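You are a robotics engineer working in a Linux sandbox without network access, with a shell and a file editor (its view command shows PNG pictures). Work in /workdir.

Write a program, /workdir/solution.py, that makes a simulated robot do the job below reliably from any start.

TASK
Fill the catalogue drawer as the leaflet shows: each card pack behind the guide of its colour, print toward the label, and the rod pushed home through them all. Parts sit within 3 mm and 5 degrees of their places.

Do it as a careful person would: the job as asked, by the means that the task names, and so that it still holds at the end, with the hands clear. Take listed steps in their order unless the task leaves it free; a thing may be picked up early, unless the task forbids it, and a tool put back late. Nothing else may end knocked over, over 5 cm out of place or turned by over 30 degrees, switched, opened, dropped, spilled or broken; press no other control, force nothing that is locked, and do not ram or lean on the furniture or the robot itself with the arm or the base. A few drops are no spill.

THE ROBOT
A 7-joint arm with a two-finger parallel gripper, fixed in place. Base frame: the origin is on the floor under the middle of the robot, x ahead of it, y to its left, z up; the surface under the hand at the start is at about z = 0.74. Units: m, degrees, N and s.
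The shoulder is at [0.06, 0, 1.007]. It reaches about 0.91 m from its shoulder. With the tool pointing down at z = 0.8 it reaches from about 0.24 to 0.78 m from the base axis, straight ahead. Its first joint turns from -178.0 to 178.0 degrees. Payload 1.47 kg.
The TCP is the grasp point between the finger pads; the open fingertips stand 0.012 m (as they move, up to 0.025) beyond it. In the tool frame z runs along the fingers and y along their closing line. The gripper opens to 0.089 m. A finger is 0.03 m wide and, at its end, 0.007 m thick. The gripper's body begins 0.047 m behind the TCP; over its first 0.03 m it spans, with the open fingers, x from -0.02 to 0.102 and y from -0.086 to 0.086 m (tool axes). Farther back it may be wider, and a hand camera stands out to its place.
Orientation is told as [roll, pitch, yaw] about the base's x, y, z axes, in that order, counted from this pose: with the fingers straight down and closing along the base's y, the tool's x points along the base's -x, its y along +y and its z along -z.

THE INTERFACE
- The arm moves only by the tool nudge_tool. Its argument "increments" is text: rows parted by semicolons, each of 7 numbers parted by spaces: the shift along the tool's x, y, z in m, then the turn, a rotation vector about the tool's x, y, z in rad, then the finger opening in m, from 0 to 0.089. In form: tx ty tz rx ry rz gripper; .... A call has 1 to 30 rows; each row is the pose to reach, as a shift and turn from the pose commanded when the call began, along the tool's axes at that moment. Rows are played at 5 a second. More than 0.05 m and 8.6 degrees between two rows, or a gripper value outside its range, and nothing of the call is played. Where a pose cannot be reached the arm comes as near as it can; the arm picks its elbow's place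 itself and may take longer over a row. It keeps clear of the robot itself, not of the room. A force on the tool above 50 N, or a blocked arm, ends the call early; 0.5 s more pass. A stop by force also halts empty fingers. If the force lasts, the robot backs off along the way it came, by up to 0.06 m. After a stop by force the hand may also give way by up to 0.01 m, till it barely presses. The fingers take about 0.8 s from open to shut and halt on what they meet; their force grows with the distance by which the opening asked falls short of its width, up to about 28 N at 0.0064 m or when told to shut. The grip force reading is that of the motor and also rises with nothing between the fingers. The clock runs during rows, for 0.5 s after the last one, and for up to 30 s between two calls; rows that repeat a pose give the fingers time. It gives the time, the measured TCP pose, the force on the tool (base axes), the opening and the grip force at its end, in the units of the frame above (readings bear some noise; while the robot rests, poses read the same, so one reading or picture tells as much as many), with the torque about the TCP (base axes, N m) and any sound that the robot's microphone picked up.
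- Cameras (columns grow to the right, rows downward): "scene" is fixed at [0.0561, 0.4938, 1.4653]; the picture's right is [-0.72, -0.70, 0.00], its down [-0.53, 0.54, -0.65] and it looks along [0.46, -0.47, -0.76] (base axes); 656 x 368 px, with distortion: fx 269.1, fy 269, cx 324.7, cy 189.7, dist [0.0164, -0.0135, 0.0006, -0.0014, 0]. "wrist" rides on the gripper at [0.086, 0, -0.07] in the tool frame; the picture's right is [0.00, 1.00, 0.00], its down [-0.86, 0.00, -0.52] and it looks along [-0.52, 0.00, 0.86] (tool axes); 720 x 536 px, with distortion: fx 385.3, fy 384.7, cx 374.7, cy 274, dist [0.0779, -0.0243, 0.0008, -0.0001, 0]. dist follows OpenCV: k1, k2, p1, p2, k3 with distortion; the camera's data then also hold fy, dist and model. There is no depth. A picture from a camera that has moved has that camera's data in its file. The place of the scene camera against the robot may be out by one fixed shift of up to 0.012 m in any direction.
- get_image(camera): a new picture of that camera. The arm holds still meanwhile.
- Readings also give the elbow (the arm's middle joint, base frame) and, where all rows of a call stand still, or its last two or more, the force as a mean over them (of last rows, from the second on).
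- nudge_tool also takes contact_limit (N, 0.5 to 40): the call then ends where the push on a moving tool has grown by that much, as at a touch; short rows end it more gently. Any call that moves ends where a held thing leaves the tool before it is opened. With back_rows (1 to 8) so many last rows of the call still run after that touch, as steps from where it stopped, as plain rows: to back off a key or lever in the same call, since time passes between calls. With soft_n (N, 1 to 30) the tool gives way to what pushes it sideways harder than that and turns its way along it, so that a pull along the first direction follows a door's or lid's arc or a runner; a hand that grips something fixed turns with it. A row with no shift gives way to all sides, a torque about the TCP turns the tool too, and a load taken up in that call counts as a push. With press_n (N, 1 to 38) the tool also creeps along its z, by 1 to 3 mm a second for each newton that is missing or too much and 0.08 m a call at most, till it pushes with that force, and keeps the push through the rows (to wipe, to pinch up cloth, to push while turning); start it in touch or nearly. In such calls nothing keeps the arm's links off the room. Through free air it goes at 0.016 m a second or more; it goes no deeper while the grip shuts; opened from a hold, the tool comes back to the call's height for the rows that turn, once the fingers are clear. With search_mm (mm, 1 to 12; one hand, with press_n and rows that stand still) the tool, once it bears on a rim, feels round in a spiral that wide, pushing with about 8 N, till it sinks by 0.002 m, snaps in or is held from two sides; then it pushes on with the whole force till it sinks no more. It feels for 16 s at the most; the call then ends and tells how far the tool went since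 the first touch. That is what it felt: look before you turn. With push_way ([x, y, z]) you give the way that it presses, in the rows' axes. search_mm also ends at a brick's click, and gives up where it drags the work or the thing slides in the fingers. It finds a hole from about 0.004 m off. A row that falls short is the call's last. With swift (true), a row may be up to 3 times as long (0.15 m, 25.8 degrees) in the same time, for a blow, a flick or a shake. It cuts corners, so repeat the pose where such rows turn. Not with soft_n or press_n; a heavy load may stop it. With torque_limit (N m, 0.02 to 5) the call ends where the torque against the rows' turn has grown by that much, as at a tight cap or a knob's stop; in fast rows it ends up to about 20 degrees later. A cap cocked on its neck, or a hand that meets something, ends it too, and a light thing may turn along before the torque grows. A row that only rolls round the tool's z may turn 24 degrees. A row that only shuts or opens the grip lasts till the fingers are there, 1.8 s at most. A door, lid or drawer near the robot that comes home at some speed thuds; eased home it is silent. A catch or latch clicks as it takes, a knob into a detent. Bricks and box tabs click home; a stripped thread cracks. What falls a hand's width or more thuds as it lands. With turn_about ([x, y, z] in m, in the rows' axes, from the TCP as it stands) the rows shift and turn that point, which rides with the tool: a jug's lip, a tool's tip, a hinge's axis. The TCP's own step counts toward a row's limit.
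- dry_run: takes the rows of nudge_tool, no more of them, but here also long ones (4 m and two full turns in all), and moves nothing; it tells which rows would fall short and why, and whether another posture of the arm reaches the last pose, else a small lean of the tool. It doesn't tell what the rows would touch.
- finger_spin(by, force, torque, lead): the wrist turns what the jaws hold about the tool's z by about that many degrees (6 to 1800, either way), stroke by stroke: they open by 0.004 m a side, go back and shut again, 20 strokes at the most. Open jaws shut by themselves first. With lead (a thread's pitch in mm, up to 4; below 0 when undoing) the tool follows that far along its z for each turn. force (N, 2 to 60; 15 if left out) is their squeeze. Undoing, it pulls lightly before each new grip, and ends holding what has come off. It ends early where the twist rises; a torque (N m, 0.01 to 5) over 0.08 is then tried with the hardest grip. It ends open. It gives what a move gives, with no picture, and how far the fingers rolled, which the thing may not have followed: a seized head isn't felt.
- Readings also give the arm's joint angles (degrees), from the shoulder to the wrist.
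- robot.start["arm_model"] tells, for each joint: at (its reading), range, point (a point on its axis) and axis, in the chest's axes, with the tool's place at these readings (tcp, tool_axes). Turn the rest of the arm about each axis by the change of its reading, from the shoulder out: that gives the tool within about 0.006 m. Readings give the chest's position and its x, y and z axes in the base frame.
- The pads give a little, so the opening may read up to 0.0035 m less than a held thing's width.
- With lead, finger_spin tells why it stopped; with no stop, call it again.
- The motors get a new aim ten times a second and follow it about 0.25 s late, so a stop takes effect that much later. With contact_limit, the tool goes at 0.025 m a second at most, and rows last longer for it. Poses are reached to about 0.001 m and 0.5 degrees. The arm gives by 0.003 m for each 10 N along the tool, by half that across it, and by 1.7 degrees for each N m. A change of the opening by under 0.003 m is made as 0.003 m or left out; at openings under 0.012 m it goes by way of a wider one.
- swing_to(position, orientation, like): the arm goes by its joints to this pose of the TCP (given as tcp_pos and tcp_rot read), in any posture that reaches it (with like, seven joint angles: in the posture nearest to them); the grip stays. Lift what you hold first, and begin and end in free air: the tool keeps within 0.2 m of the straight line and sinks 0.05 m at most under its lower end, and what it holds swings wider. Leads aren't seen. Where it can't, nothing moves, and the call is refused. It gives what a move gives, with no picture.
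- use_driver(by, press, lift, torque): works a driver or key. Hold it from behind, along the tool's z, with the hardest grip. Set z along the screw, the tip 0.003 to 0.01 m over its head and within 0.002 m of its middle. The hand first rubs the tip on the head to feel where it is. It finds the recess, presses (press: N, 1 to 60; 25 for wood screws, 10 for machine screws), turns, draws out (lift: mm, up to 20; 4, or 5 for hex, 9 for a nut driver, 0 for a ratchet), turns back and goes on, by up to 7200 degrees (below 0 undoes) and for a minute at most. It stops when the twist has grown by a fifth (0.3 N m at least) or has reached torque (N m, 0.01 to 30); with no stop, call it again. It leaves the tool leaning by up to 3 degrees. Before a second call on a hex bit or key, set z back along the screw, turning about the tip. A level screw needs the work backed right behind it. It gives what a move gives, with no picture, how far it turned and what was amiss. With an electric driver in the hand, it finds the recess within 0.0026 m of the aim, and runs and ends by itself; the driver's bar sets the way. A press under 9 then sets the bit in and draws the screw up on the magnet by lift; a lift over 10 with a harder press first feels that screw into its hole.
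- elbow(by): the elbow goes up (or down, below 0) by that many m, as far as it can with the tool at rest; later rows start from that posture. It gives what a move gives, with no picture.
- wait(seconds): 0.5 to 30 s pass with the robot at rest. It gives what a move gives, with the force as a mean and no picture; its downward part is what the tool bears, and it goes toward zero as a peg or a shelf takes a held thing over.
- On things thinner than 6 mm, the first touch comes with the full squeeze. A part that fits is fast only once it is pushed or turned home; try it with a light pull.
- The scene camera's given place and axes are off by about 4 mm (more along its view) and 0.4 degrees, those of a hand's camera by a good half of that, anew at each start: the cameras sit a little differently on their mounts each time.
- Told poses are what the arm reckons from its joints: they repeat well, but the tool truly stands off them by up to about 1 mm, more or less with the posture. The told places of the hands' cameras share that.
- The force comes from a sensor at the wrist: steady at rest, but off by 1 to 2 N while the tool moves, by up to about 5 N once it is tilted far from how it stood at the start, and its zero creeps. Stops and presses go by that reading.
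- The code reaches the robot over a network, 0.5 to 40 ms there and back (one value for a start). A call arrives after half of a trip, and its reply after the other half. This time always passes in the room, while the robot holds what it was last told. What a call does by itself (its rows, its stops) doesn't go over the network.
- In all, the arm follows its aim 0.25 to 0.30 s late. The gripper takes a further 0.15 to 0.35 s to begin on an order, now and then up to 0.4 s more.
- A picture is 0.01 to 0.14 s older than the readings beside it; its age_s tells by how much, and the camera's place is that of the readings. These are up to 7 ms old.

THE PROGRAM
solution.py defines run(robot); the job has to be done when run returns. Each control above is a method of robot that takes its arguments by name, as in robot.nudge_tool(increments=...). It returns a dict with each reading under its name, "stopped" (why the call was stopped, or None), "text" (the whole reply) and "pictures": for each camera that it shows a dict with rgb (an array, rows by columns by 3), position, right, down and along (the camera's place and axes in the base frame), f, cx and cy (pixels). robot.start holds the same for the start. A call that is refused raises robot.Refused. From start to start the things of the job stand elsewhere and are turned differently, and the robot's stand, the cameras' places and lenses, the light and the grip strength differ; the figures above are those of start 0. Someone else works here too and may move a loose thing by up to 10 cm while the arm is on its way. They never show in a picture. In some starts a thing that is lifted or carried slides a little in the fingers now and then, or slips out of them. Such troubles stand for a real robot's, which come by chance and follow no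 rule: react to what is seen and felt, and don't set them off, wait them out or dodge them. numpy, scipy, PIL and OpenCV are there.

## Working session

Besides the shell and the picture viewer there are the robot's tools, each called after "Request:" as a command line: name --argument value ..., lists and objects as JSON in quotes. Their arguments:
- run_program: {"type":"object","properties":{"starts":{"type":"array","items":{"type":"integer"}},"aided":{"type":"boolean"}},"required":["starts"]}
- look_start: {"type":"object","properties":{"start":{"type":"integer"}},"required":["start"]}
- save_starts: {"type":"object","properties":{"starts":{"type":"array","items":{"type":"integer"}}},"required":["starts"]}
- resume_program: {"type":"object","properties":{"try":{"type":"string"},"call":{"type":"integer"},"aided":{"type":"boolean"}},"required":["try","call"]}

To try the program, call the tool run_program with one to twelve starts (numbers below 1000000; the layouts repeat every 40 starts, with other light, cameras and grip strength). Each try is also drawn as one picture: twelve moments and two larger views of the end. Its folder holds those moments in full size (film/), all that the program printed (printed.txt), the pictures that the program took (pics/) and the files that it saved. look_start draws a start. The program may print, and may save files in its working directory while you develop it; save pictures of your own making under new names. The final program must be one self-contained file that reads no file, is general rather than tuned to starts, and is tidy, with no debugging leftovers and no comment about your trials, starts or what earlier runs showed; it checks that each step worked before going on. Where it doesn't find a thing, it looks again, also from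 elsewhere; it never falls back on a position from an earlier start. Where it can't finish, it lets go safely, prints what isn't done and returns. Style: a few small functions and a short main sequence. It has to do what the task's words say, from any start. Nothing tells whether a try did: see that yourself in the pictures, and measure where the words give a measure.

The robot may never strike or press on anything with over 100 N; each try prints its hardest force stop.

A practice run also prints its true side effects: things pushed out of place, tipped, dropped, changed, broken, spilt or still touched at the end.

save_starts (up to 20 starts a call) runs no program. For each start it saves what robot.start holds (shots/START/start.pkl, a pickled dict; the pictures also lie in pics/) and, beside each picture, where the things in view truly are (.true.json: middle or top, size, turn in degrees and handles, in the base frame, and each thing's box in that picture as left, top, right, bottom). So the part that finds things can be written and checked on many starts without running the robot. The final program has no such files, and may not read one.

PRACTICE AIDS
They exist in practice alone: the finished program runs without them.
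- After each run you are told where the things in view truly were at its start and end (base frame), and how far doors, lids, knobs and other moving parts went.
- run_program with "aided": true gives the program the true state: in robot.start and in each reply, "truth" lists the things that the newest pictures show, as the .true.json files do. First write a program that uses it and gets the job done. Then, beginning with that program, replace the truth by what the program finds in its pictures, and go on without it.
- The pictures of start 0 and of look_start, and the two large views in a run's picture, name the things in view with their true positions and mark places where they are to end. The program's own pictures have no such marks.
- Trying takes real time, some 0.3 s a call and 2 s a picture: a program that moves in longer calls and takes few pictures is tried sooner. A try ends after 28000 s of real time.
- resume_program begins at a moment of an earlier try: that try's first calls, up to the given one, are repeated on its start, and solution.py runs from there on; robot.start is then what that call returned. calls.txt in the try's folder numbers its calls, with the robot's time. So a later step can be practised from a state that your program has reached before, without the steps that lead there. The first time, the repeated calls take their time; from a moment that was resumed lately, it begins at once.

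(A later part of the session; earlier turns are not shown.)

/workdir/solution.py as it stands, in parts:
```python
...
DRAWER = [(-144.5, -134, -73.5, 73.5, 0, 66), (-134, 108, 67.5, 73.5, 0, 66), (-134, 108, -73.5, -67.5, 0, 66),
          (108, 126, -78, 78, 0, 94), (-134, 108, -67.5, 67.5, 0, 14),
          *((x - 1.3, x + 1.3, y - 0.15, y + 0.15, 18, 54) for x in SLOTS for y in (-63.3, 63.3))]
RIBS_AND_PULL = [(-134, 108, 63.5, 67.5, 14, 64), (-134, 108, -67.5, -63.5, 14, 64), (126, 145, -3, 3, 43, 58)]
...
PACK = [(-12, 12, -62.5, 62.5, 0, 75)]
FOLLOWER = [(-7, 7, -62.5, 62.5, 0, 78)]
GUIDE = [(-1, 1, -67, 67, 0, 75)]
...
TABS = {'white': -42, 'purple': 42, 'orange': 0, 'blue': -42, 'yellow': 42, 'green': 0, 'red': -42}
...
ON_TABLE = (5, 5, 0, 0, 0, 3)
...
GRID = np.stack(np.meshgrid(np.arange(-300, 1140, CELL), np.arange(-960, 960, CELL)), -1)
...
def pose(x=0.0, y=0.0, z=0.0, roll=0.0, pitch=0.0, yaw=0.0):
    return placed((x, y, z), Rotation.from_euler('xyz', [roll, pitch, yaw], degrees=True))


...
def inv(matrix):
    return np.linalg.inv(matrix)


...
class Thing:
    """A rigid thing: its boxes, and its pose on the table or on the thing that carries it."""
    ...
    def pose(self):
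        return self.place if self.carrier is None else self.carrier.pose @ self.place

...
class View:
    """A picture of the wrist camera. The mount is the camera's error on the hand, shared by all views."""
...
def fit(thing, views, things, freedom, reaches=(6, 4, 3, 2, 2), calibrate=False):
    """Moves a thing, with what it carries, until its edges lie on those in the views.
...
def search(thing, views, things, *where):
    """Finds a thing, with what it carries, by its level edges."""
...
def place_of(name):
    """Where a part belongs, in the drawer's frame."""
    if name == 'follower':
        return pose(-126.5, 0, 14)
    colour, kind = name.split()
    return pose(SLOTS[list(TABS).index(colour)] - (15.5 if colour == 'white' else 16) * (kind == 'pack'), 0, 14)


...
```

```bash
cd /workdir; cat src/m_main.py src/f_rod.py src/build.py; ls . tmp | head -100
```

```text
from h_lost import *


# ---------------------------------------------------------------- the job

def let_go(arm, opening=0):
    """Lowers what the fingers hold until it bears on something, opens them, and lifts the hand clear."""
    with contextlib.suppress(Dropped):
        if arm.held:
            arm.move(pose(z=TABLE + 20 - arm.aim[2, 3]) @ arm.aim, step=5, contact_limit=3)
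    arm.grip(min(max(arm.width + 10, opening), 89))
    arm.move(arm.lifted(arm.aim, SWING), step=15)


def covered(place, things, margin=0):
    """Tells whether something lies in or over a part's place."""
    return any(thing.meets([(0, 0, -60, 60, 0.2, 150)], place, margin) for thing in things)


def hems_in(arm, desk, other, part, margin):
    """Tells whether another part stands close to a loose one, and can be taken out of its stand."""
    return other.carrier in desk.stands and other.meets(part.boxes, part.pose, margin) and \
        not covered(other.pose, [part], -3) and plan_grip(arm, desk, other) is not None


def work_free(arm, desk, part):
    """Tips or pushes a part that can't be taken as it lies. False if there is no way."""
    if leans_in_stand(desk, part) and tip_back(arm, desk, part):
        return True
    sure = len(part.pushes) > 7 or any(hems_in(arm, desk, other, part, 25) for other in desk.things)
    return nudge(arm, desk, part, slides(arm, desk, part, sure))


def move_in(arm, desk, part, grip, lift):
    """One attempt to bring a part from where it is to its place."""
    height = height_for(part) + 12
    if (part.carrier is None or see_in_stand(arm, desk, part, grip)) and fetch(arm, part, grip, part.size[0]):
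        arm.travel(arm.lifted(hold_at(desk, part), height), height)
        if not put(arm, desk, part, lift):
            put_aside(arm, desk, part)


def fill_in(arm, desk, part):
    """Puts a part into the drawer and checks it; after a mishap, looks where it is and goes on from there.

    Returns False if the part has to wait until its neighbours are out of the way."""
    for attempt in range(12):
        if covered(desk.drawer.pose @ place_of(part.name), desk.without(part)):
            break
        if attempt or part.carrier is None:
            locate(arm, desk, part)
        shift = offset(desk, part)
        try:
            if np.linalg.norm(shift[:3, 3]) < 12 and np.trace(shift[:3, :3]) > 2.9:
                part.carrier, part.place = desk.drawer, place_of(part.name)
            elif plan := at_a_pinch(plan_grip, arm, desk, part):
                move_in(arm, desk, part, *plan)
            elif part.carrier:
                break
            elif not turn_up(arm, desk, part) and not work_free(arm, desk, part):
                break
        except Failed:
            log('FAILED', __import__('sys').exc_info()[1])  # dbg
            if part.carrier is arm:
                part.hand_over(None)
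            let_go(arm, part.size[0] + 14)
        if part.carrier is desk.drawer and (is_seated(arm, desk, part) or press_down(arm, part)):
            return True
    log('WAIT', part.name)  # dbg
    return False


def fill_in_next(arm, desk, parts):
    """Puts in the first of the parts, or else another, above all one that is in its way. Returns that part."""
    first, *others = parts
    if fill_in(arm, desk, first):
        return first
    close = [other for other in others if other.carrier is None or hems_in(arm, desk, other, first, 90)]
    for part in sorted(close, key=lambda other: apart(other.pose, first.pose)) + parts:
        if fill_in(arm, desk, part):
            return part
    raise Failed(f'the {first.name} cannot be taken as it lies')


def thread_rod(arm, desk):
    """Puts the rod through the filled drawer. If it catches or falls, begins again from its rest."""
    for _ in range(8):
        try:
            if desk.rod.carrier is None or not see_rod(arm, desk):
                recover_rod(arm, desk)
                continue
            plan = plan_rod(arm, desk) or plan_rod(arm, desk, desk.stands, give=3)
            log('rod plan', plan)  # dbg
            if plan is None:
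                push_aside(arm, desk)
                continue
            lean, first_roll, roll = plan
            if take_rod(arm, desk.rod, rod_grip(first_roll, lean)):
                if depth := insert_rod(arm, desk, lean, roll - first_roll):
                    return push_rod(arm, desk, depth, lean, roll)
                put_back(arm, desk)
        except Failed:
            log('FAILED', __import__('sys').exc_info()[1])  # dbg
            if desk.rod.carrier is desk.drawer:
                raise
            desk.rod.hand_over(None)
            let_go(arm, 20)
    raise Failed('the rod does not go in')


def run(robot):
    arm = Arm(robot)
    to_do = ['follower', *(f'{colour} {kind}' for colour in TABS for kind in ('guide', 'pack'))]
    try:
        desk = find_everything(arm)
        snap('survey', arm, desk)  # dbg
        make_room(arm, desk)
        while to_do:
            to_do.remove(fill_in_next(arm, desk, [desk.part(name) for name in to_do]).name)
        thread_rod(arm, desk)
        print('The drawer is filled and the rod is home.')
    except (Failed, robot.Refused) as failure:
        print(f'Stopped, as {failure}. Not in place:', ', '.join(to_do + ['rod']))
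        snap('failed', arm, desk)  # dbg
        arm.picture(); robot.get_image(camera='scene')  # dbg
    let_go(arm)
from e_parts import *


# ---------------------------------------------------------------- the rod

ROLLS = (0, 15, -15, 30, -30)
ON_REST = pose(4, 0, 32)


def rod_place(depth):
    """The rod's pose in the drawer's frame, with its tip that deep in the hole."""
    return pose(398 - depth, 0, 24)


def rod_grip(roll, lean):
    return pose(roll=roll) @ fingertips(-70, 0, -10, 0, lean)


def rod_push(depth, roll, lean):
    """The tool's pose in the drawer's frame, with the shut fingers at the knob."""
    z, lean = (np.interp(depth, (130, 240), ends) for ends in ((-10, -7), (lean, -15)))
    return rod_place(depth) @ pose(roll=roll) @ fingertips(35.5, 0, z, 0, lean)


def plan_rod(arm, desk, yielding=(), give=32):
    """The hand's lean on the rod, and its roll about it to take it and to put it in; None if there is no way.

    The drawer is taken as filled, the stands as empty, and the yielding ones as shifted out of the way."""
    drawer = desk.drawer.pose
    stands = [Thing('stand', stand.boxes + np.array([1, -1, 1, -1, 0, 0]) * give * (stand in yielding), stand.pose)
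              for stand in desk.stands]
    if any(thing.meets([(130, 440, -12, 12, 16, 16)], drawer, 9) for thing in (desk.rest, desk.leaflet, *stands)):
        return None
    things = [Thing('drawer', desk.drawer.solid + CONTENTS, drawer), desk.rest, desk.leaflet, *stands]

    def works(*tools):
        return all(clear(tool, 20, things) for tool in tools) and arm.reaches(raised(tools[0], 130), *tools)

    for lean, roll in itertools.product((0, 20), ROLLS):
        if works(*(drawer @ rod_place(depth) @ rod_grip(roll, lean) for depth in (-25, 70, 150 - lean)),
                 drawer @ rod_push(180 - lean, roll, lean), drawer @ rod_push(272, roll, lean)):
            for first_roll in ROLLS:
                if works(desk.rod.pose @ rod_grip(first_roll, lean)):
                    return lean, first_roll, roll
    return None


def take_rod(arm, rod, grip, opening=20):
    """Takes the rod and lifts it a little. Returns False if the hand doesn't get hold of it."""
    tool = rod.pose @ grip
    arm.opening = opening
    arm.travel(raised(pose(z=35) @ tool, 130), 130)
    arm.move(backed(tool, 35), step=10)
    if arm.move(tool, step=5, contact_limit=5) and arm.take(rod, grip, 4.8):
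        arm.move(pose(z=30) @ arm.aim, step=8)
        return True
    rod.fumbles += 1
    arm.grip(opening)
    return False


def insert_rod(arm, desk, lean, turn):
    """Feeds the held rod in, in two strokes, until it carries itself. Returns that depth; 0 if the rod catches.

    The hand rises a little on the way, so that the tip bears down: a pack that it lifted would be dragged along."""
    rod, grip = desk.rod, inv(desk.rod.place)

    def at(depth, z=0.0):
        return desk.drawer.pose @ pose(z=z) @ rod_place(depth) @ pose(roll=turn) @ grip

    arm.travel(at(-25, 110), 130)
    if arm.move(at(-25, 30), step=12) and arm.move(at(-25), at(-8), step=4, contact_limit=4):
        if arm.move(at(20), step=2, contact_limit=4):
            arm.move(at(90, 2), at(150 - lean, 3), step=4, contact_limit=6)
    depth = 398 - (inv(desk.drawer.pose) @ rod.pose)[0, 3]
    log('   rod in', depth, arm.state['force'], arm.state['ft_torque'])  # dbg
    if depth < 100:
        arm.move(at(-25), at(-25, 30), step=6)
        return 0
    arm.grip(16)
    rod.hand_over(desk.drawer)
    if arm.move(at(depth - 46, -1), step=8, contact_limit=4) and arm.take(rod, pose(46) @ grip, 4.8):
        with contextlib.suppress(Dropped):
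            arm.move(at(depth - 43, 2), at(150 - lean, 2), step=4, contact_limit=6)
    log('   rod on', arm.state['force'], arm.state['ft_torque'])  # dbg
    rod.hand_over(desk.drawer)
    arm.grip(16)
    arm.move(raised(arm.aim, 70), step=10)
    return 398 - rod.place[0, 3]


def put_back(arm, desk):
    """Lays the held rod on its rest again."""
    tool = desk.rest.pose @ ON_REST @ inv(desk.rod.place)
    arm.travel(pose(z=60) @ tool)
    arm.move(tool, step=3, contact_limit=4)
    log('ROD back', (arm.pose - tool)[2, 3].round(1))  # dbg
    arm.grip(20)
    desk.rod.carrier, desk.rod.place = desk.rest, ON_REST


def push_rod(arm, desk, depth, lean, roll):
    """Pushes on the knob until the rod is home."""
    def at(depth):
        return desk.drawer.pose @ rod_push(depth, roll, lean)

    arm.opening = 0
    arm.move(raised(at(depth - 15), 70), step=20)
    arm.move(at(depth - 15), step=8)
    arm.move(at(240), at(266), step=4, contact_limit=8)
    arm.move(at(277), step=1, contact_limit=4)
    depth = 433.5 - apply(inv(desk.drawer.pose) @ arm.pose, (0, 0, 25))[0]
    log('   pushed', round(depth, 1), arm.state['force'])  # dbg
    arm.aim = arm.pose
    arm.move(at(depth - 20), step=8)
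    arm.move(raised(arm.aim, 130), step=20)
    if depth < 270:
        raise Failed('the rod is not home')
import sys,re
final='final' in sys.argv
extra=[a for a in sys.argv[1:] if a.endswith('.py')]
out=''
import glob
for f in sorted(glob.glob('/workdir/src/[a-y]_*.py'))+extra:
    s=open(f).read()
    s=re.sub(r'^from [a-z]_\w+ import \*\n','',s,flags=re.M)
    out+=s.strip('\n')+'\n\n\n'
if final: out=''.join(l for l in out.splitlines(True) if not l.rstrip().endswith('# dbg'))
out=re.sub(r'\n{4,}','\n\n\n',out).rstrip('\n')+'\n'
open('/workdir/solution.py','w').write(out); compile(out,'solution','exec'); print(len(out.splitlines()),'lines')
.:
pics
runs
shots
solution.py
src
start0
tmp

tmp:
RL.pkl
W.pkl
a.png
a1.png
a2.png
a205.png
a212.png
a217.png
a230.png
a4.png
b.png
ba.py
ba0.pkl
cases.py
cfg.py
cfg2.py
col.py
colours.pkl
cv.py
data.py
dbg.py
drops.py
e1.py
e2.py
e3.py
e4.py
e5.py
e6.py
ed.py
ev.py
ev25.sh
faces.pkl
final_v1.py
final_v2.py
fv.py
gt.pkl
gt_keep.pkl
h_lost_arc.py
hard.pkl
kin.py
l0.txt
l1.txt
l2.txt
last.py
lay.py
lg.sh
lib0.py
loc.py
located.pkl
log.txt
lv.py
m1.py
m_scene_0.png
m_scene_10.png
m_wrist_0.png
m_wrist_10.png
marks.pkl
mc_guide.pkl
mc_pack.pkl
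meas.py
mkcases.py
mkset.py
mont.py
mp.py
none.pkl
none2.pkl
o1.png
o2.png
placed.py
placed2.py
r64.py
r65.py
reach.py
res.py
res64.pkl
rows.pkl
set.pkl
show.py
snapio.py
src_v1
src_v10
src_v11
src_v12
src_v13
src_v14
src_v2
src_v3
src_v4
src_v5
```

```bash
cd /workdir; echo; cat tmp/placed2.py; cat runs/090_start2461/pics/475_wrist.json; ls tmp | tail -40
```

```text
import glob,re,sys,numpy as np
np.set_printoptions(precision=2,suppress=True,linewidth=200)
num=lambda l:[float(x) for x in re.findall(r'-?\d+\.?\d*',l)]
R=[];N=[]
for d in sorted(sum((glob.glob(f'/workdir/runs/{b}_*') for b in sys.argv[1:]),[])):
    for l in open(d+'/log.txt'):
        if ' grip [' in l: name=l.split(' grip')[0]; g=num(l)
        if l.startswith('   hand'): h=num(l)
        if l.startswith('   down'): dn=num(l)
        if 'placed' in l and 'pack' in name and num(l)[0]>0.5: R.append([g[2],g[4],g[5]]+h[1:7]+dn[:9]+num(l)); N.append(name)
R=np.array(R);N=np.array(N); x=R[:,19]
for n in np.unique(N): print(n,(N==n).sum(),x[N==n].mean().round(2),x[N==n].std().round(2),'lift',R[N==n,11].mean().round(1))
k=N!='white pack'
print(np.histogram(x[k],np.arange(-3.25,3.3,.5))[0])
for i,n in enumerate('gz lean side hx hy hz hr hp hyaw dx dy dz dr dp dyaw fx fy fz q x y z r p yaw'.split()):
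    print(n,R[k,i].mean().round(2),R[k,i].std().round(2),np.corrcoef(R[k,i],x[k])[0,1].round(2),np.corrcoef(abs(R[k,i]-np.median(R[k,i])),abs(x[k]))[0,1].round(2),end=' | ')
for s in (90,-90):
  for lean in np.unique(R[:,1]):
    m=k&(R[:,1]==lean)&(R[:,2]==s)
    if m.sum()>4: print('\n',s,lean,m.sum(),x[m].mean().round(2),x[m].std().round(2),R[m,11].mean().round(),end='')
{"position": [0.7768, 0.3178, 1.0357], "right": [0.0243, -0.9997, -0.0019], "down": [-0.9327, -0.0234, 0.3599], "along": [-0.3598, -0.007, -0.9331], "f": 385.3, "cx": 374.7, "cy": 274.0, "fy": 384.7, "dist": [0.0779, -0.0243, 0.0008, -0.0001, 0], "model": "radial", "age_s": 0.129}t90.py
t91.py
t92.py
t93.py
t94.py
t95.py
t96.py
t97.py
t98.py
t99.py
tab.py
tol.py
v.png
x1.py
x10.py
x11.py
x12.py
x13.py
x14.py
x2.py
x20.py
x21.py
x22.py
x23.py
x24.py
x25.py
x26.py
x3.py
x4.py
x5.py
x6.py
x7.py
x8.py
x9.py
z1.py
z2.py
z3.py
z4.py
z5.py
z6.py
```

```bash
cd /workdir; python -c "
from PIL import Image
d='runs/090_start2461/pics/'
ims=[Image.open(d+f'{n}_wrist.png') for n in (427,450,475,486)]
W=Image.new('RGB',(1440,1072))
for i,m in enumerate(ims): W.paste(m,((i%2)*720,(i//2)*536))
W.save('tmp/g2461.png')"
```

```text
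(no output)
```

View /workdir/tmp/g2461.png

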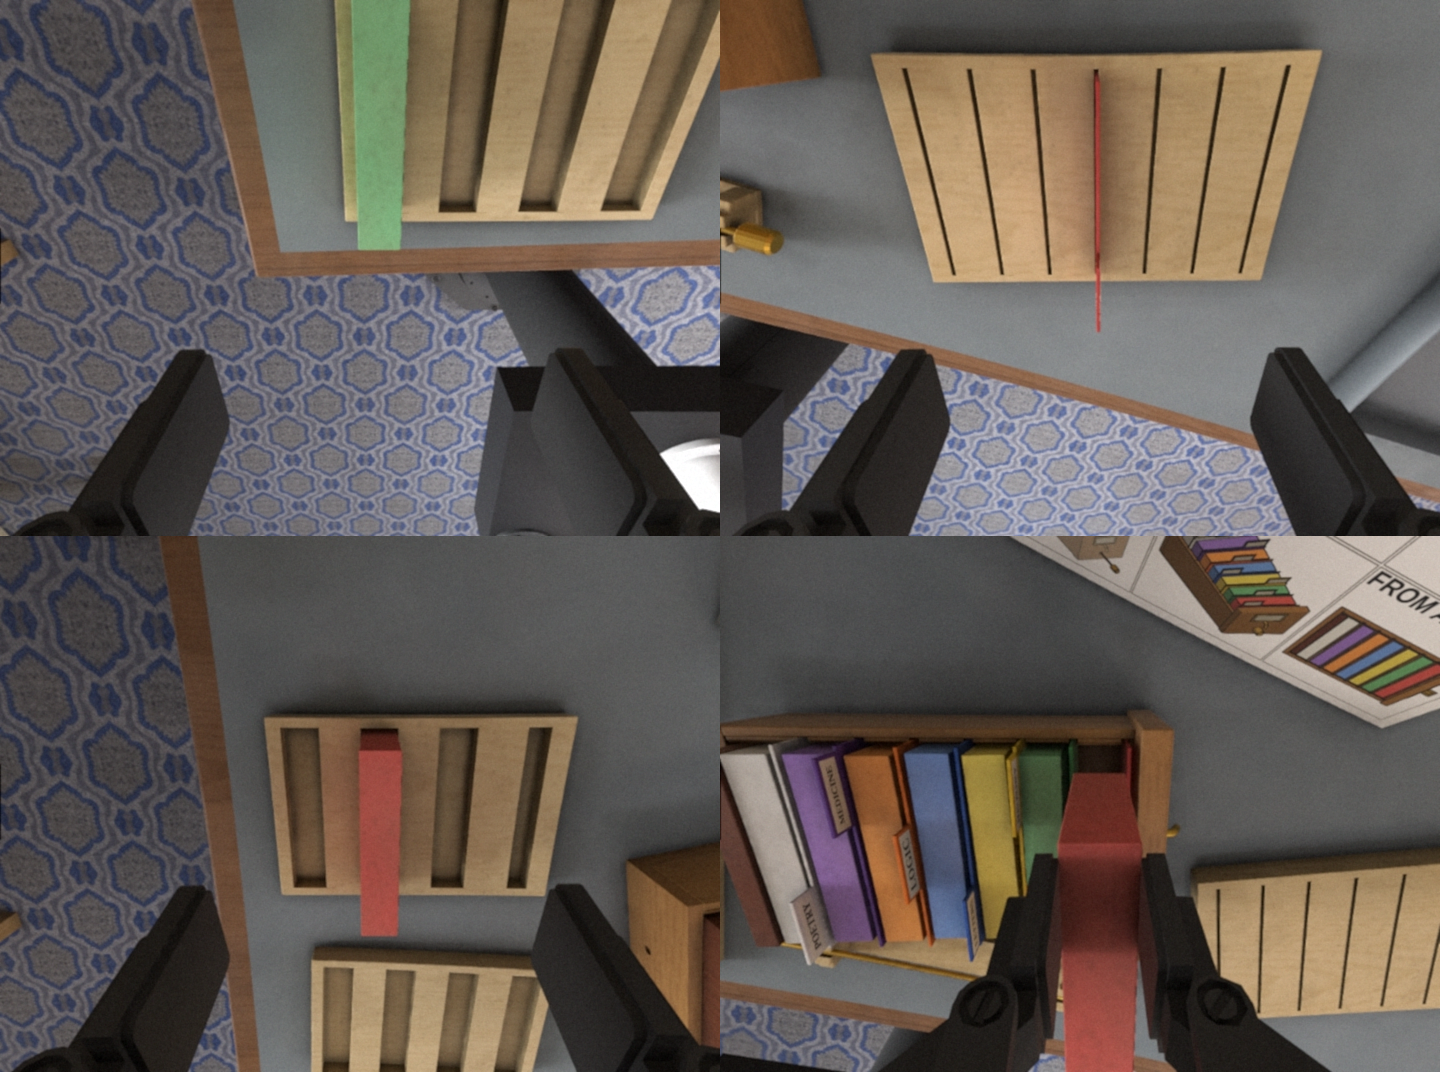

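```bash
cd /workdir; ls runs/090_start2461/pics | grep png | tail -8; cat tmp/tol.py | head -60; cat > tmp/m90.py <<'E'
import sys,glob,json,numpy as np
sys.path.insert(0,'/workdir')
from solution import *
from PIL import Image
from multiprocessing import Pool
np.set_printoptions(precision=1,suppress=True,linewidth=200)
def load(f,mount,opening=89):
    p=json.load(open(f[:-4]+'.json')); p['rgb']=np.array(Image.open(f).convert('RGB')); return View(p,mount,opening)
names=['follower',*(f'{c} {k}' for c in TABS for k in ('guide','pack'))]
def model():
    d=Thing('drawer',DRAWER,pose(),faint=RIBS_AND_PULL); T=[d]
    for n in names:
        if 'guide' in n:
            m=TABS[n.split()[0]]; b=GUIDE+[(-1,1,m-22.5,m+22.5,75,94)]
        else: b=FOLLOWER if n=='follower' else PACK
        T.append(Thing(n,b,place_of(n),d))
    return T
def one(d):
    fs=sorted(glob.glob(d+'/pics/*_wrist.png')); best=None
    for f in fs[::-1][:8]:
        mount=np.zeros(6); v=load(f,mount); T=model()
        q=search(T[0],[v],T,np.ones(GRID.shape[:2],bool))
        if best is None or q>best[0]: best=q,f,v,T
    q,f,v,T=best
    q=fit(T[0],[v],T,ON_TABLE,calibrate=True)
    for _ in range(2):
        Q=[fit(t,[v],T,(3,2*(t.kind!='guide'),0,0,0,1),(4,3,2,2)) for t in T[1:]]
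    off={t.name:(inv(place_of(t.name))@t.place) for t in T[1:]}
    g=np.array([off[n][0,3] for n in names if 'guide' in n]); m=np.median(g)
    return f"{d[-4:]} {f[-13:-10]} q{q:.2f} guides {g-m} packs x {np.array([off[n][0,3] for n in names if 'guide' not in n])-m} y {np.array([off[n][1,3] for n in names if 'guide' not in n])}"
if __name__=='__main__':
    for r in Pool(4).map(one,sorted(glob.glob(f'/workdir/runs/{sys.argv[1]}_*'))): print(r)
E
time python tmp/m90.py 090
```

```text
450_wrist.png
461_wrist.png
472_wrist.png
475_wrist.png
486_wrist.png
494_wrist.png
497_wrist.png
500_wrist.png
import sys,glob,pickle,re,numpy as np,os
np.set_printoptions(precision=1,suppress=True,linewidth=200,formatter={'float':lambda v:'%4.1f'%v})
cols=['red','green','yellow','blue','orange','purple','white']
def offs(f):
    T=pickle.load(open(f,'rb'))
    g=np.array([t['centre'][:2] for t in T if t['name']=='guide card'])*1000; p=np.array([t['centre'][:2] for t in T if t['name'] in('card pack','follower block')])*1000
    d=np.array([t['centre'][:2] for t in T if 'drawer' in t['name']][0])*1000
    if len(g)!=7 or len(p)!=8: return None
    s=102-32*np.arange(7); u=np.polyfit(s,g,1)[0]; u/=np.linalg.norm(u)
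    return (g-d)@u-s,(p-d)@u-np.r_[s-16,-126.5]
A=[];B=[];C=[];G=[]
for d in sorted(sum((glob.glob(f'/workdir/runs/{b}_*') for b in sys.argv[1:]),[])):
    if not os.path.exists(d+'/truth_filled.pkl'): continue
    seen={}
    for l in open(d+'/log.txt'):
        if ' grip [' in l: name=l.split(' grip')[0]
        if 'placed' in l: seen[name]=[float(x) for x in re.findall(r'-?\d+\.?\d*',l)][1]
    a,b=offs(d+'/truth_filled.pkl'),offs(d+'/truth_end.pkl')
    c=np.array([seen[c+' pack'] for c in cols]+[seen['follower']])
    print(d[-3:],'seen',c,'filled',a and a[1],'end',b and b[1],'g',b and round(b[0].mean(),1))
    if a and b: A.append(a[1]);B.append(b[1]);C.append(c);G.append(b[0])
for n,X in(('seen',C),('filled',A),('end',B),('guides',G)): print(n,np.mean(X,0),np.std(X,0))
2002 453 q0.60 guides [-0.   0.  -0.3  0.   0.1 -0.3  0.1] packs x [ 0.3  0.6  1.5 -0.7 -0.1  0.  -0.7 -0.9] y [ 0.   0.4  0.4  0.8 -0.4 -0.8  1.3  0.7]
2044 544 q0.57 guides [ 0.1 -0.4 -0.2 -0.   0.   0.4  0. ] packs x [-0.9 -0.6 -0.2 -0.8  1.7  0.1  0.6 -1.8] y [ 0.1  0.7  0.4 -0.8  0.8 -0.3 -0.1 -0.1]
2085 442 q0.53 guides [ 0.2 -1.5  0.   0.1 -1.5  0.8 -0.1] packs x [-0.6 -0.3  0.2 -0.4 -0.4  0.2 -0.1 -2.3] y [-0.4  0.1 -1.5 -1.   0.1 -0.   0.7 -0.1]
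2128 500 q0.73 guides [ 0.1 -0.7 -0.5  0.   0.5  0.4 -1. ] packs x [-0.3 -1.3 -0.1 -0.8 -1.1 -1.4 -0.6 -0.2] y [-0.1 -0.1 -0.2 -0.4  1.2 -0.7 -0.4  0.1]
2170 449 q0.56 guides [ 0.5 -1.2 -0.5 -1.6  0.1  0.   0. ] packs x [ 0.3 -0.   2.2  1.   1.3  0.3  0.1  0. ] y [ 0.9  0.3  0.3 -0.2  1.1  1.1  0.   1.4]
2212 534 q0.79 guides [ 0.1  0.  -0.3 -0.1 -0.2  0.1  0.1] packs x [0.1 0.1 1.4 0.4 0.8 0.3 0.  0.2] y [ 0.   0.   1.  -1.2  0.5 -0.1 -1.4 -0. ]
2253 527 q0.79 guides [ 1.3  1.  -0.2  0.  -0.3 -0.2  0.7] packs x [0.9 0.5 0.6 0.4 0.5 0.6 0.7 0.9] y [-0.9 -0.2 -0.2 -0.7  1.  -0.  -0.9  1.1]
2294 451 q0.76 guides [ 0.1  0.7 -1.   0.9 -0.6  0.  -0.3] packs x [ 1.6 -0.7  1.1 -0.8 -0.7 -0.3 -0.  -0.6] y [-0.7 -0.  -0.8 -0.   0.7  0.4 -1.3  0. ]
2336 490 q0.75 guides [-1.8 -0.7 -0.3  0.   0.3  0.2  0.4] packs x [-0.3 -1.2  0.1 -1.8 -1.3 -0.6 -0.6 -1.4] y [ 0.3 -0.2 -0.2 -0.7  1.   0.2 -0.8  0.2]
2378 618 q0.81 guides [ 0.7  1.1 -1.1 -0.  -0.   0.   0.9] packs x [ 0.9 -0.7  0.5 -1.4  1.3  0.8  0.6  0.4] y [-0.3  1.  -0.1 -0.6  1.  -0.6 -0.8  0.3]
2420 490 q0.73 guides [-1.3 -1.7 -1.6  0.2  0.   0.5  0.4] packs x [-0.5  0.   1.  -0.9 -0.6 -0.8 -0.5 -0.5] y [-0.6 -0.1 -0.1 -0.3  0.9  0.2 -0.4  0.9]
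2461 497 q0.50 guides [-2.  -0.   1.1 -0.4  0.   0.5  1.6] packs x [ 0.5 -1.1  0.2  1.1  2.1  0.7  0.8 -0.6] y [-0.4 -0.   0.1 -0.7 -0.  -0.5  0.4  0.1]
real	1m33.639s
user	3m1.137s
sys	0m2.033s
```

```bash
cd /workdir; python -c "
from PIL import Image
d='runs/090_start2461/pics/'
W=Image.new('RGB',(1500,1000))
for i,(n,b) in enumerate(((447,(200,130,450,380)),(472,(130,130,380,380)),(494,(130,130,380,380)))):
    W.paste(Image.open(d+f'{n}_wrist.png').crop(b).resize((500,500),Image.LANCZOS),(i*500,0))
W.paste(Image.open('runs/090_start2461/film.png').crop((900,680,1150,930)).resize((500,500),Image.LANCZOS),(0,500))
W.paste(Image.open(d+'500_wrist.png').resize((672,500)),(500,500))
W.save('tmp/g2461b.png')"; python tmp/tol.py $(ls runs/*/truth_end.pkl | cut -d/ -f2 | cut -d_ -f1 | sort -u | tail -3) 2>&1 | cut -c1-200 | tail -40; ls runs/*/truth_end.pkl | cut -d/ -f2 | cut -d_ -f1 | sort -u
```

```text
311 seen [ 0.1  0.7  0.3 -0.7  0.7  0.9 -0.2  0.3] filled [ 0.1  0.1  0.1 -1.1  0.9  0.8 -0.2  0.2] end [ 0.1  0.1  0.1 -1.1  0.9  0.8 -0.2  0.2] g -0.1
312 seen [-0.5 -0.2 -0.3 -0.3  1.0 -0.6  0.3  0.4] filled [-1.3 -1.2 -0.8 -1.2  1.0 -1.7  0.7  0.0] end [-1.3 -1.2 -0.8 -1.2  1.0 -1.7  0.7  0.0] g -0.3
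314 seen [-1.0 -0.7  0.7 -0.5  0.7 -0.2  0.5 -0.5] filled [-1.7 -1.7  0.1 -1.1  0.9 -0.3  1.6 -0.1] end None g None
315 seen [-0.5 -0.4  0.5 -0.3  1.2 -0.6 -0.2 -0.7] filled [-1.3 -1.6 -0.5 -1.6  0.8 -1.2 -0.1 -1.1] end None g None
317 seen [ 0.1  0.0  0.3  0.5  0.2  1.7  0.0  1.2] filled [-0.2 -0.6  0.2  0.2 -0.2  1.4  0.6  1.5] end [-0.2 -0.6  0.2  0.2 -0.2  1.4  0.6  1.5] g -0.2
319 seen [-0.4  0.0 -0.3  0.4 -0.5 -0.0 -0.2 -0.2] filled [-0.4 -0.5 -0.5 -0.4 -1.5 -0.5  0.2 -0.9] end [-1.3 -0.5 -1.4 -0.4 -1.5 -0.5  0.2 -0.9] g -0.5
321 seen [-0.1  0.1  0.3 -0.7  0.4  0.2  1.6  0.7] filled [-0.7  0.1  0.0 -1.0  0.8  0.8  2.7  1.1] end [-0.7  0.1  0.0 -1.0  0.8  0.8  2.7  1.1] g 0.0
323 seen [-0.1 -1.6 -0.3  0.1 -0.4  0.7 -0.7 -0.7] filled [-1.5 -3.1 -0.8 -0.4 -1.1 -0.1 -1.3 -1.1] end [-1.5 -3.1 -0.8 -0.4 -1.1 -0.1 -1.3 -1.1] g -0.8
324 seen [-1.2 -0.6 -0.6 -0.2  0.1  0.3  0.1  0.6] filled [-2.9 -2.0 -2.1 -1.0 -1.1 -0.1 -0.1 -0.6] end [-2.9 -2.0 -2.1 -1.0 -1.1 -0.1 -0.1 -0.6] g -0.9
325 seen [ 0.1  1.3  0.6  0.8  1.2  1.9  1.5 -0.1] filled [ 0.3  1.3  1.1  0.9  0.9  2.7  1.6  0.0] end [ 0.3  1.3  1.1  0.9  0.9  2.7  1.6  0.0] g -0.3
327 seen [-0.1 -0.1 -0.7  1.1  0.1  0.5 -1.8 -0.3] filled [ 0.2 -0.8 -0.9  1.9 -0.1  0.8 -1.3  0.1] end [ 0.2 -0.8 -0.9  0.9 -0.1  0.8 -1.3  0.1] g 0.0
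330 seen [ 0.3 -0.1 -0.4  0.1  0.5 -0.0 -0.1 -0.5] filled [ 0.3 -0.9 -0.4 -0.2 -0.4  0.0  0.0  0.1] end [ 0.3 -0.9 -0.4 -0.2 -0.4  0.0  0.0  0.1] g -0.0
326 seen [ 0.8  0.9  0.3  0.4  1.1 -0.4 -0.5 -0.1] filled [ 1.4  1.8  0.8  1.1  1.5 -0.5  0.5  0.1] end [ 1.4  1.8  0.8  1.1  1.5 -0.5  0.5  0.1] g 0.3
328 seen [ 1.5  0.0  0.1  0.5  1.1 -0.1 -0.0 -0.2] filled [ 1.6 -0.5 -0.9 -0.2  0.7 -0.7  0.2 -0.5] end [ 1.6 -0.5 -0.9 -0.2  0.7 -0.7  0.2 -0.5] g -0.6
329 seen [-0.6  0.0 -0.5  0.3 -0.6  0.3  0.7  0.1] filled [-0.8 -1.1 -0.8 -0.2 -1.6  0.0  0.5  0.6] end [-0.8 -1.1 -0.8 -0.2 -1.6  0.0  0.5  0.6] g -0.2
331 seen [ 0.3  0.7 -0.4  0.4  0.1 -0.1  0.6  0.1] filled [ 0.3  1.1 -0.6  0.8 -0.4  0.0  1.0 -0.1] end [ 0.3  1.1 -0.6  0.8 -0.4  0.0  1.0 -0.1] g -0.2
332 seen [ 1.0  0.4  0.4  0.5  1.0  0.4 -0.5 -0.1] filled [ 1.1  0.0  0.0  1.1  1.0 -0.0 -0.0 -0.6] end [ 1.1  0.0  0.0  1.1  1.0 -0.0 -0.0 -0.6] g 0.0
333 seen [-0.5 -0.3 -0.6 -0.2  0.4 -0.0  0.0  0.1] filled [-1.7 -1.4 -1.6 -0.0  0.2 -0.1  0.3 -0.6] end [-1.7 -1.4 -1.6 -0.0  0.2 -0.1  0.3 -0.6] g -0.5
334 seen [ 0.4  0.4  0.3  0.4  0.1  0.3  0.2  0.0] filled [ 0.4  0.1 -0.0  0.0 -0.3 -0.2  0.5 -0.1] end [ 0.4  0.1 -0.0  0.0 -0.3 -0.2  0.5 -0.1] g -0.3
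336 seen [ 0.1  0.2  0.7 -1.0  1.1  0.1  0.1 -0.0] filled [-1.3 -0.7  0.1 -2.0  0.6 -0.5  0.2 -0.5] end [-1.3 -0.7  0.1 -2.0  0.6 -0.5  0.2 -0.5] g -0.7
337 seen [-1.6  0.2  0.1  0.1  0.3 -0.2 -0.4 -0.4] filled [-2.0 -0.0  0.0  0.0 -0.0  0.0 -0.0 -0.5] end [-2.0 -0.0  0.0  0.0 -0.0  0.0 -0.0 -0.5] g 0.0
338 seen [ 0.4  0.6 -0.2  0.3  0.9  0.2  1.6  1.8] filled [ 0.3  0.3 -0.4  0.0  0.8  0.2  1.4  2.3] end [ 0.3  0.3 -0.4  0.0  0.8  0.2  1.4  2.3] g -0.3
339 seen [-0.3 -0.4 -0.0 -0.4  0.3 -0.2 -0.2 -0.2] filled [ 0.0 -1.1 -0.2 -0.2 -0.0 -0.0 -0.6 -0.0] end [ 0.0 -1.1 -0.2 -1.4 -0.0 -0.0 -0.6 -0.0] g -0.1
341 seen [ 0.2  0.9 -0.9  0.6  0.3  0.8 -0.1  0.0] filled [ 0.7  1.1 -1.4  1.1  0.2  1.5  0.2  0.8] end [ 0.7  1.1 -1.4  1.1  0.2  1.5  0.2  0.8] g 0.3
342 seen [-1.0 -0.1  0.3 -0.6 -0.6  1.5  0.2 -0.2] filled [-1.3 -0.6  0.4 -0.4 -0.7  1.6  0.7  0.0] end None g None
343 seen [ 0.1  0.6  0.2 -0.4  0.1 -0.2 -0.1 -0.2] filled [ 0.0  0.1  0.0 -1.0 -1.0 -1.0 -0.1 -0.6] end [ 0.0  0.1  0.0 -1.0 -1.0 -1.0 -0.1 -0.6] g -0.6
344 seen [-0.1  0.2 -0.2  0.0  0.7  0.3 -0.1  0.1] filled [-0.8 -0.6 -0.8 -0.0  0.4  0.2 -0.2  0.1] end [-0.8 -0.6 -0.8 -0.0  0.4  0.2 -0.2  0.1] g -0.8
345 seen [-1.1 -0.2  0.0 -0.1  0.2  0.7  0.0 -0.3] filled [-1.8 -0.9 -1.0 -1.0 -0.2 -0.1 -0.2 -0.8] end [-1.8 -0.9 -1.0 -1.0 -0.2 -0.1 -0.2 -0.8] g -1.0
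347 seen [ 0.4  0.0 -0.7  0.0 -0.6  0.0  0.2 -0.3] filled [ 0.4 -0.9 -1.0 -0.0 -1.3 -0.3  0.5 -0.1] end [ 0.4 -0.9 -1.0 -0.0 -1.3 -0.3  0.5 -0.1] g -0.4
348 seen [-0.3 -0.3 -0.2 -0.0  1.1 -0.2  0.1  0.1] filled [-0.9 -0.9 -0.6  0.0  0.8 -0.7  0.7 -0.6] end [-0.9 -0.9 -0.6  0.0  1.0 -0.7  0.7 -0.6] g -0.2
349 seen [ 0.7 -0.2 -0.1  0.1 -0.4  0.4 -0.4  0.1] filled [ 0.1 -1.0 -1.0 -1.0 -1.1 -0.2 -0.2  0.4] end [ 0.1 -1.0 -1.0 -1.0 -1.1 -0.2 -0.2  0.4] g -0.4
350 seen [-0.6 -0.2 -0.4 -1.3  0.3  0.5  1.0  0.2] filled [-1.1 -0.7 -0.8 -2.0 -0.6  0.2  1.1  0.5] end [-1.1 -0.7 -0.8 -2.0 -0.6  0.2  1.1  0.5] g -0.3
360 seen [-0.5  0.3  0.1 -0.4  0.2 -0.1 -0.4 -0.6] filled [-2.5 -1.2 -1.4 -1.0 -0.9 -0.3  0.1 -1.0] end [-2.5 -1.2 -1.4 -1.0 -0.9 -0.3  0.1 -1.0] g -0.6
362 seen [ 0.0  0.4  0.3  1.6  1.0 -0.7  1.0 -0.2] filled [-1.4 -0.8 -0.9  1.4  0.7 -2.3  1.2 -0.5] end [-1.4 -0.8 -0.9  0.9  0.7 -2.3  1.2 -0.5] g -1.0
378 seen [-0.2 -0.0  1.0  0.3 -1.2 -0.1  0.2 -0.2] filled [-1.8 -0.9  0.6 -0.2 -1.4 -0.7  0.2 -0.6] end [-1.8 -0.9  0.6 -0.2 -1.4 -0.7  0.2 -0.6] g -0.3
380 seen [-0.9 -0.2  0.0 -0.1  0.6  0.0  0.6 -0.4] filled [-1.1 -1.1 -0.6 -0.2 -0.2 -0.5  0.7 -0.2] end [-1.1 -1.1 -0.6 -0.2 -0.2 -0.5  0.7 -0.2] g -0.1
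seen [-0.1  0.1 -0.1  0.1  0.3  0.2  0.1  0.0] [ 0.6  0.5  0.4  0.6  0.6  0.5  0.7  0.5]
filled [-0.5 -0.5 -0.5 -0.2 -0.1 -0.1  0.3 -0.1] [ 1.1  0.9  0.7  0.9  0.8  0.9  0.8  0.7]
end [-0.5 -0.5 -0.5 -0.3 -0.1 -0.1  0.3 -0.1] [ 1.1  0.9  0.7  0.8  0.8  0.9  0.8  0.7]
guides [-0.4 -0.4 -0.4 -0.1 -0.4 -0.4 -0.3] [ 0.5  0.5  0.4  0.4  0.4  0.4  0.5]
046
055
069
073
074
075
```

View /workdir/tmp/g2461b.png

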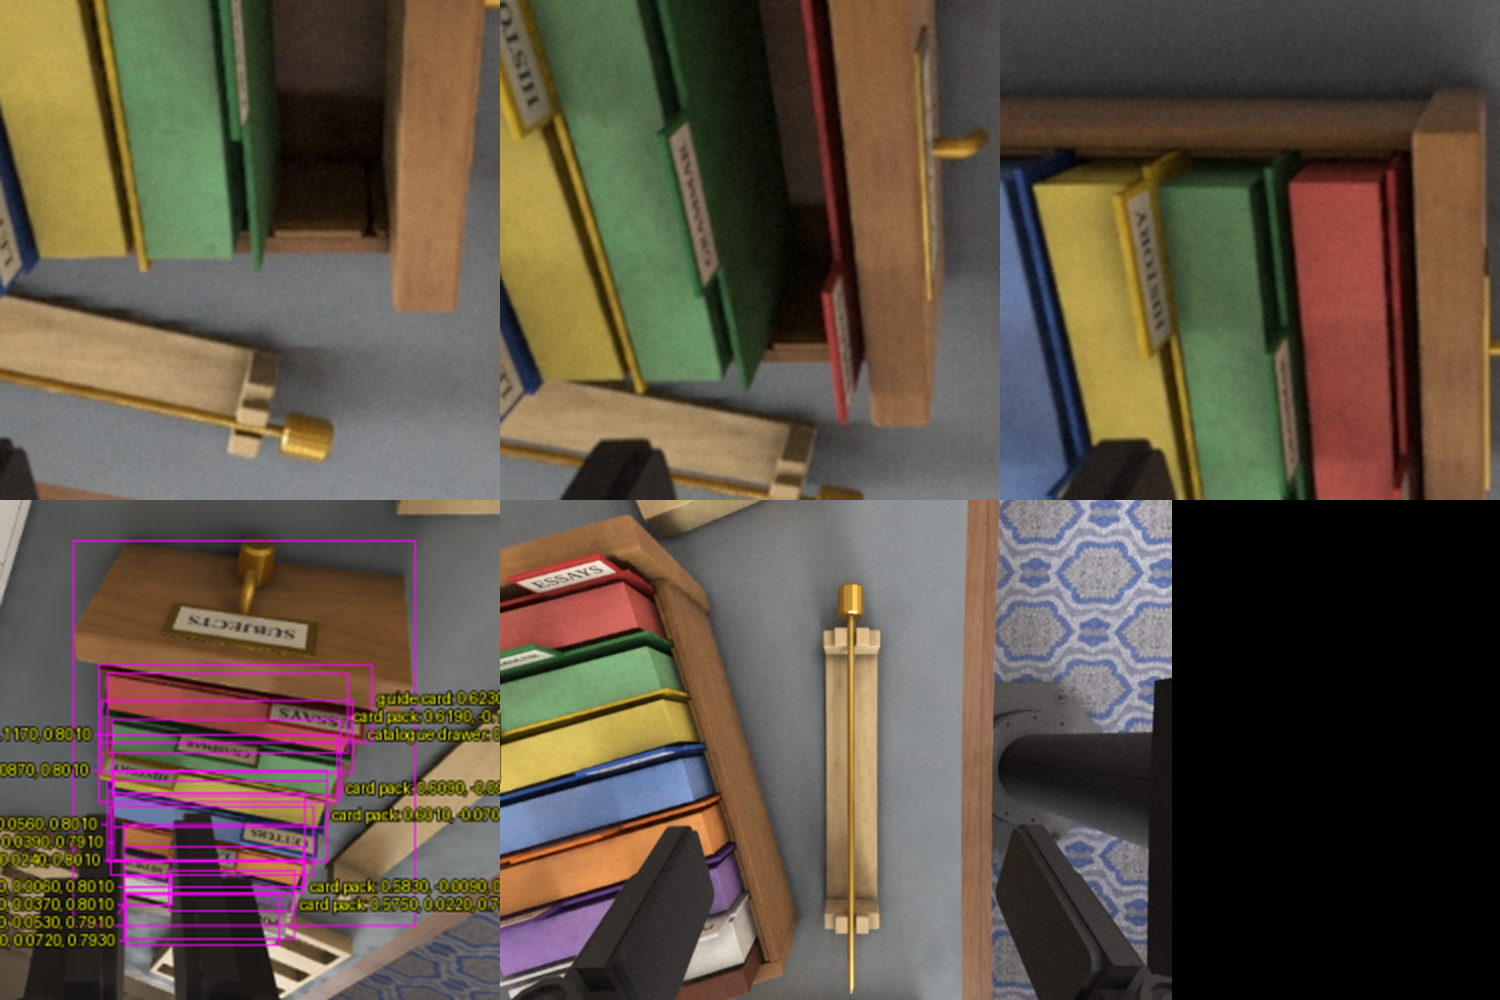

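```bash
cd /workdir; cat > tmp/tail.py <<'E'
import glob,pickle,numpy as np,os,re
np.set_printoptions(precision=1,suppress=True,linewidth=200)
cols=['red','green','yellow','blue','orange','purple','white']
R=[]
for d in sorted(glob.glob('/workdir/runs/*_start*')):
    f=d+'/truth_filled.pkl'
    if not os.path.exists(f): continue
    T=pickle.load(open(f,'rb'))
    g=np.array([t['centre'][:2] for t in T if t['name']=='guide card'])*1000; p=np.array([t['centre'][:2] for t in T if t['name'] in('card pack','follower block')])*1000
    if len(g)!=7 or len(p)!=8: continue
    s=102-32*np.arange(7); u,o=np.polyfit(s,g,1); u/=np.linalg.norm(u); o=g.mean(0)-u*s.mean(); v=np.array([-u[1],u[0]])
    x=(p-o)@u-np.r_[s-16,-126.5]; y=(p-o)@v
    R.append((d[14:],x,y))
for b in sorted({r[0][:3] for r in R}):
    X=np.array([r[1][:7] for r in R if r[0][:3]==b]); Y=np.array([r[2][:7] for r in R if r[0][:3]==b]); D=np.hypot(X,Y)
    print(b,len(X),'mean',X.mean(0),'std',X.std().round(2),Y.std().round(2),'top',np.sort(D.max(1))[::-1][:6])
for n,x,y in R:
    if np.hypot(x,y).max()>2.2: print(n,x,y)
print(T[0])
E
python tmp/tail.py; python tmp/placed2.py 076 088
```

```text
046 10 mean [-0.9 -0.6  0.1 -0.9  0.  -0.2  0.9] std 1.22 0.7 top [3.4 2.6 2.5 2.5 2.4 2.2]
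055 10 mean [-0.6 -1.1 -0.5 -0.4 -0.1  0.2  0.8] std 1.07 0.67 top [3.3 3.  2.6 2.3 2.2 1.9]
069 11 mean [-0.5 -0.3 -0.4 -0.  -0.1  0.1  0.3] std 0.88 0.83 top [3.9 2.3 2.2 2.  1.9 1.8]
073 12 mean [-0.5 -0.6 -0.1 -0.1  0.4  0.5  0.7] std 1.0 0.73 top [3.1 2.7 2.6 2.1 2.  1.9]
074 12 mean [ 0.1  0.1 -0.3  0.2  0.3  0.1  0.5] std 0.77 0.77 top [2.2 2.1 2.1 2.  1.7 1.7]
075 12 mean [-0.5 -0.3 -0.1  0.   0.   0.1  0.9] std 0.81 0.78 top [2.4 2.3 2.  2.  2.  1.8]
046_start252 [-1.1 -0.1 -0.2 -1.1 -1.2 -2.2  0.8  0.2] [ 0.8 -1.1 -0.9  0.3 -0.5 -0.3 -0.2 -1.4]
046_start253 [-2.1 -0.8 -0.2 -0.6 -0.4  1.4  0.7  0.8] [ 0.7 -0.9 -0.3  0.4 -1.1  0.3 -1.  -1.4]
046_start256 [-0.1  0.5  0.4  1.1 -0.1 -2.4  0.6  0.9] [ 0.3 -1.  -0.2 -0.5 -0.6 -0.6  0.8  0.2]
046_start257 [-0.6 -0.6  0.4 -2.6  0.4 -2.6  0.4  0.9] [ 0.7 -0.4 -0.4  0.6 -1.5 -0.5 -0.6  0.4]
046_start260 [-2.2 -3.2 -0.8 -3.1 -1.1  0.5  0.7  0.8] [ 0.9 -0.5 -0.5  1.5 -0.5  0.6  0.   0.2]
046_start262 [-2.2 -1.8 -0.4 -1.3 -0.7  2.3  0.7  0.6] [-0.  -0.5 -0.8  0.4 -1.   1.   0.1  0.9]
046_start263 [-1.   0.   1.  -0.   2.  -0.1  0.9  0.4] [ 0.6  0.4  0.1  0.8 -1.4  0.2 -0.  -0.9]
055_start255 [-1.   2.  -1.  -0.  -1.  -0.   1.   0.5] [-0.4  1.   0.5 -0.1  0.4 -0.1 -0.7 -1.4]
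055_start257 [-1.6 -2.6  0.4 -0.6  0.4  0.4  0.4 -0.1] [-0.8 -0.5 -1.3 -1.   0.3 -0.4 -0.1  0. ]
055_start259 [-0.2 -3.3 -0.7 -0.4  0.   0.7  1.1  1.4] [-1.5  0.3  0.3  0.  -0.3  0.3 -0.  -0.8]
055_start264 [-0.2 -2.9 -0.3 -0.7  0.7  1.3 -0.1  0. ] [ 0.4 -0.8 -0.8 -0.3 -1.2 -0.8 -0.2 -0.8]
055_start269 [ 0.7 -2.3  0.7  0.7  0.7  0.7  0.7  0.2] [ 0.   0.6 -1.  -0.5 -1.  -1.5 -1.   0.4]
069_start280 [-1.1 -0.8 -3.5  0.4 -1.5 -0.9 -0.5 -0.4] [ 0.3 -1.  -1.7  0.4 -1.5 -0.8 -1.1 -1.4]
069_start282 [-0.2  1.   1.3 -1.   0.2  0.6  2.   0.4] [ 0.7 -1.4 -0.5  1.  -1.1 -0.2 -0.9  0.2]
069_start287 [-1.1 -1.1 -2.2 -0.4 -0.3  0.5 -0.5 -0.1] [ 0.4 -1.1 -0.6  1.  -1.5 -0.9 -1.5 -1.1]
073_start317 [-0.  -0.4  0.4  0.4  0.   1.6  0.8  1.7] [ 0.6 -1.4 -0.1  0.7 -1.4  0.6  0.8 -1.6]
073_start321 [-0.7  0.1 -0.  -1.   0.8  0.7  2.7  1.1] [ 0.8  0.1 -0.6  0.8 -1.  -0.7 -0.5 -0.9]
073_start323 [-0.8 -2.4 -0.1  0.3 -0.4  0.6 -0.6 -0.4] [ 0.2 -1.  -0.4  0.9 -0.6 -0.6 -0.8 -0.6]
073_start325 [0.5 1.6 1.3 1.2 1.2 2.9 1.9 0.3] [ 0.4 -1.2  0.   0.3 -0.4  1.   0.2  0.3]
074_start328 [ 2.2  0.1 -0.3  0.4  1.3 -0.1  0.8  0.1] [ 0.3 -1.  -0.   0.  -0.9 -0.1 -1.  -0.6]
074_start338 [ 0.6  0.6 -0.1  0.3  1.   0.5  1.7  2.6] [ 0.4 -0.6 -0.5  0.4 -1.8 -0.7 -1.  -1.7]
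075_start342 [-1.2 -0.5  0.5 -0.3 -0.6  1.8  0.8  0.1] [ 0.1 -1.5  0.1  0.3 -1.4 -1.6 -0.4 -1.8]
075_start362 [-0.5  0.2  0.   2.3  1.6 -1.3  2.1  0.4] [ 0.4 -1.   0.6  0.3 -0.9  1.3 -0.7  0.3]
{'name': 'catalogue drawer', 'centre': [0.574, -0.055, 0.787], 'size': [0.289, 0.156, 0.094], 'yaw': -78.0, 'tilt': 0, 'foot_top_z': [0.74, 0.834]}Traceback (most recent call last):
  File "/workdir/tmp/placed2.py", line 6, in <module>
    for l in open(d+'/log.txt'):
             ~~~~^^^^^^^^^^^^^^
FileNotFoundError: [Errno 2] No such file or directory: '/workdir/runs/076_start1003/log.txt'
```

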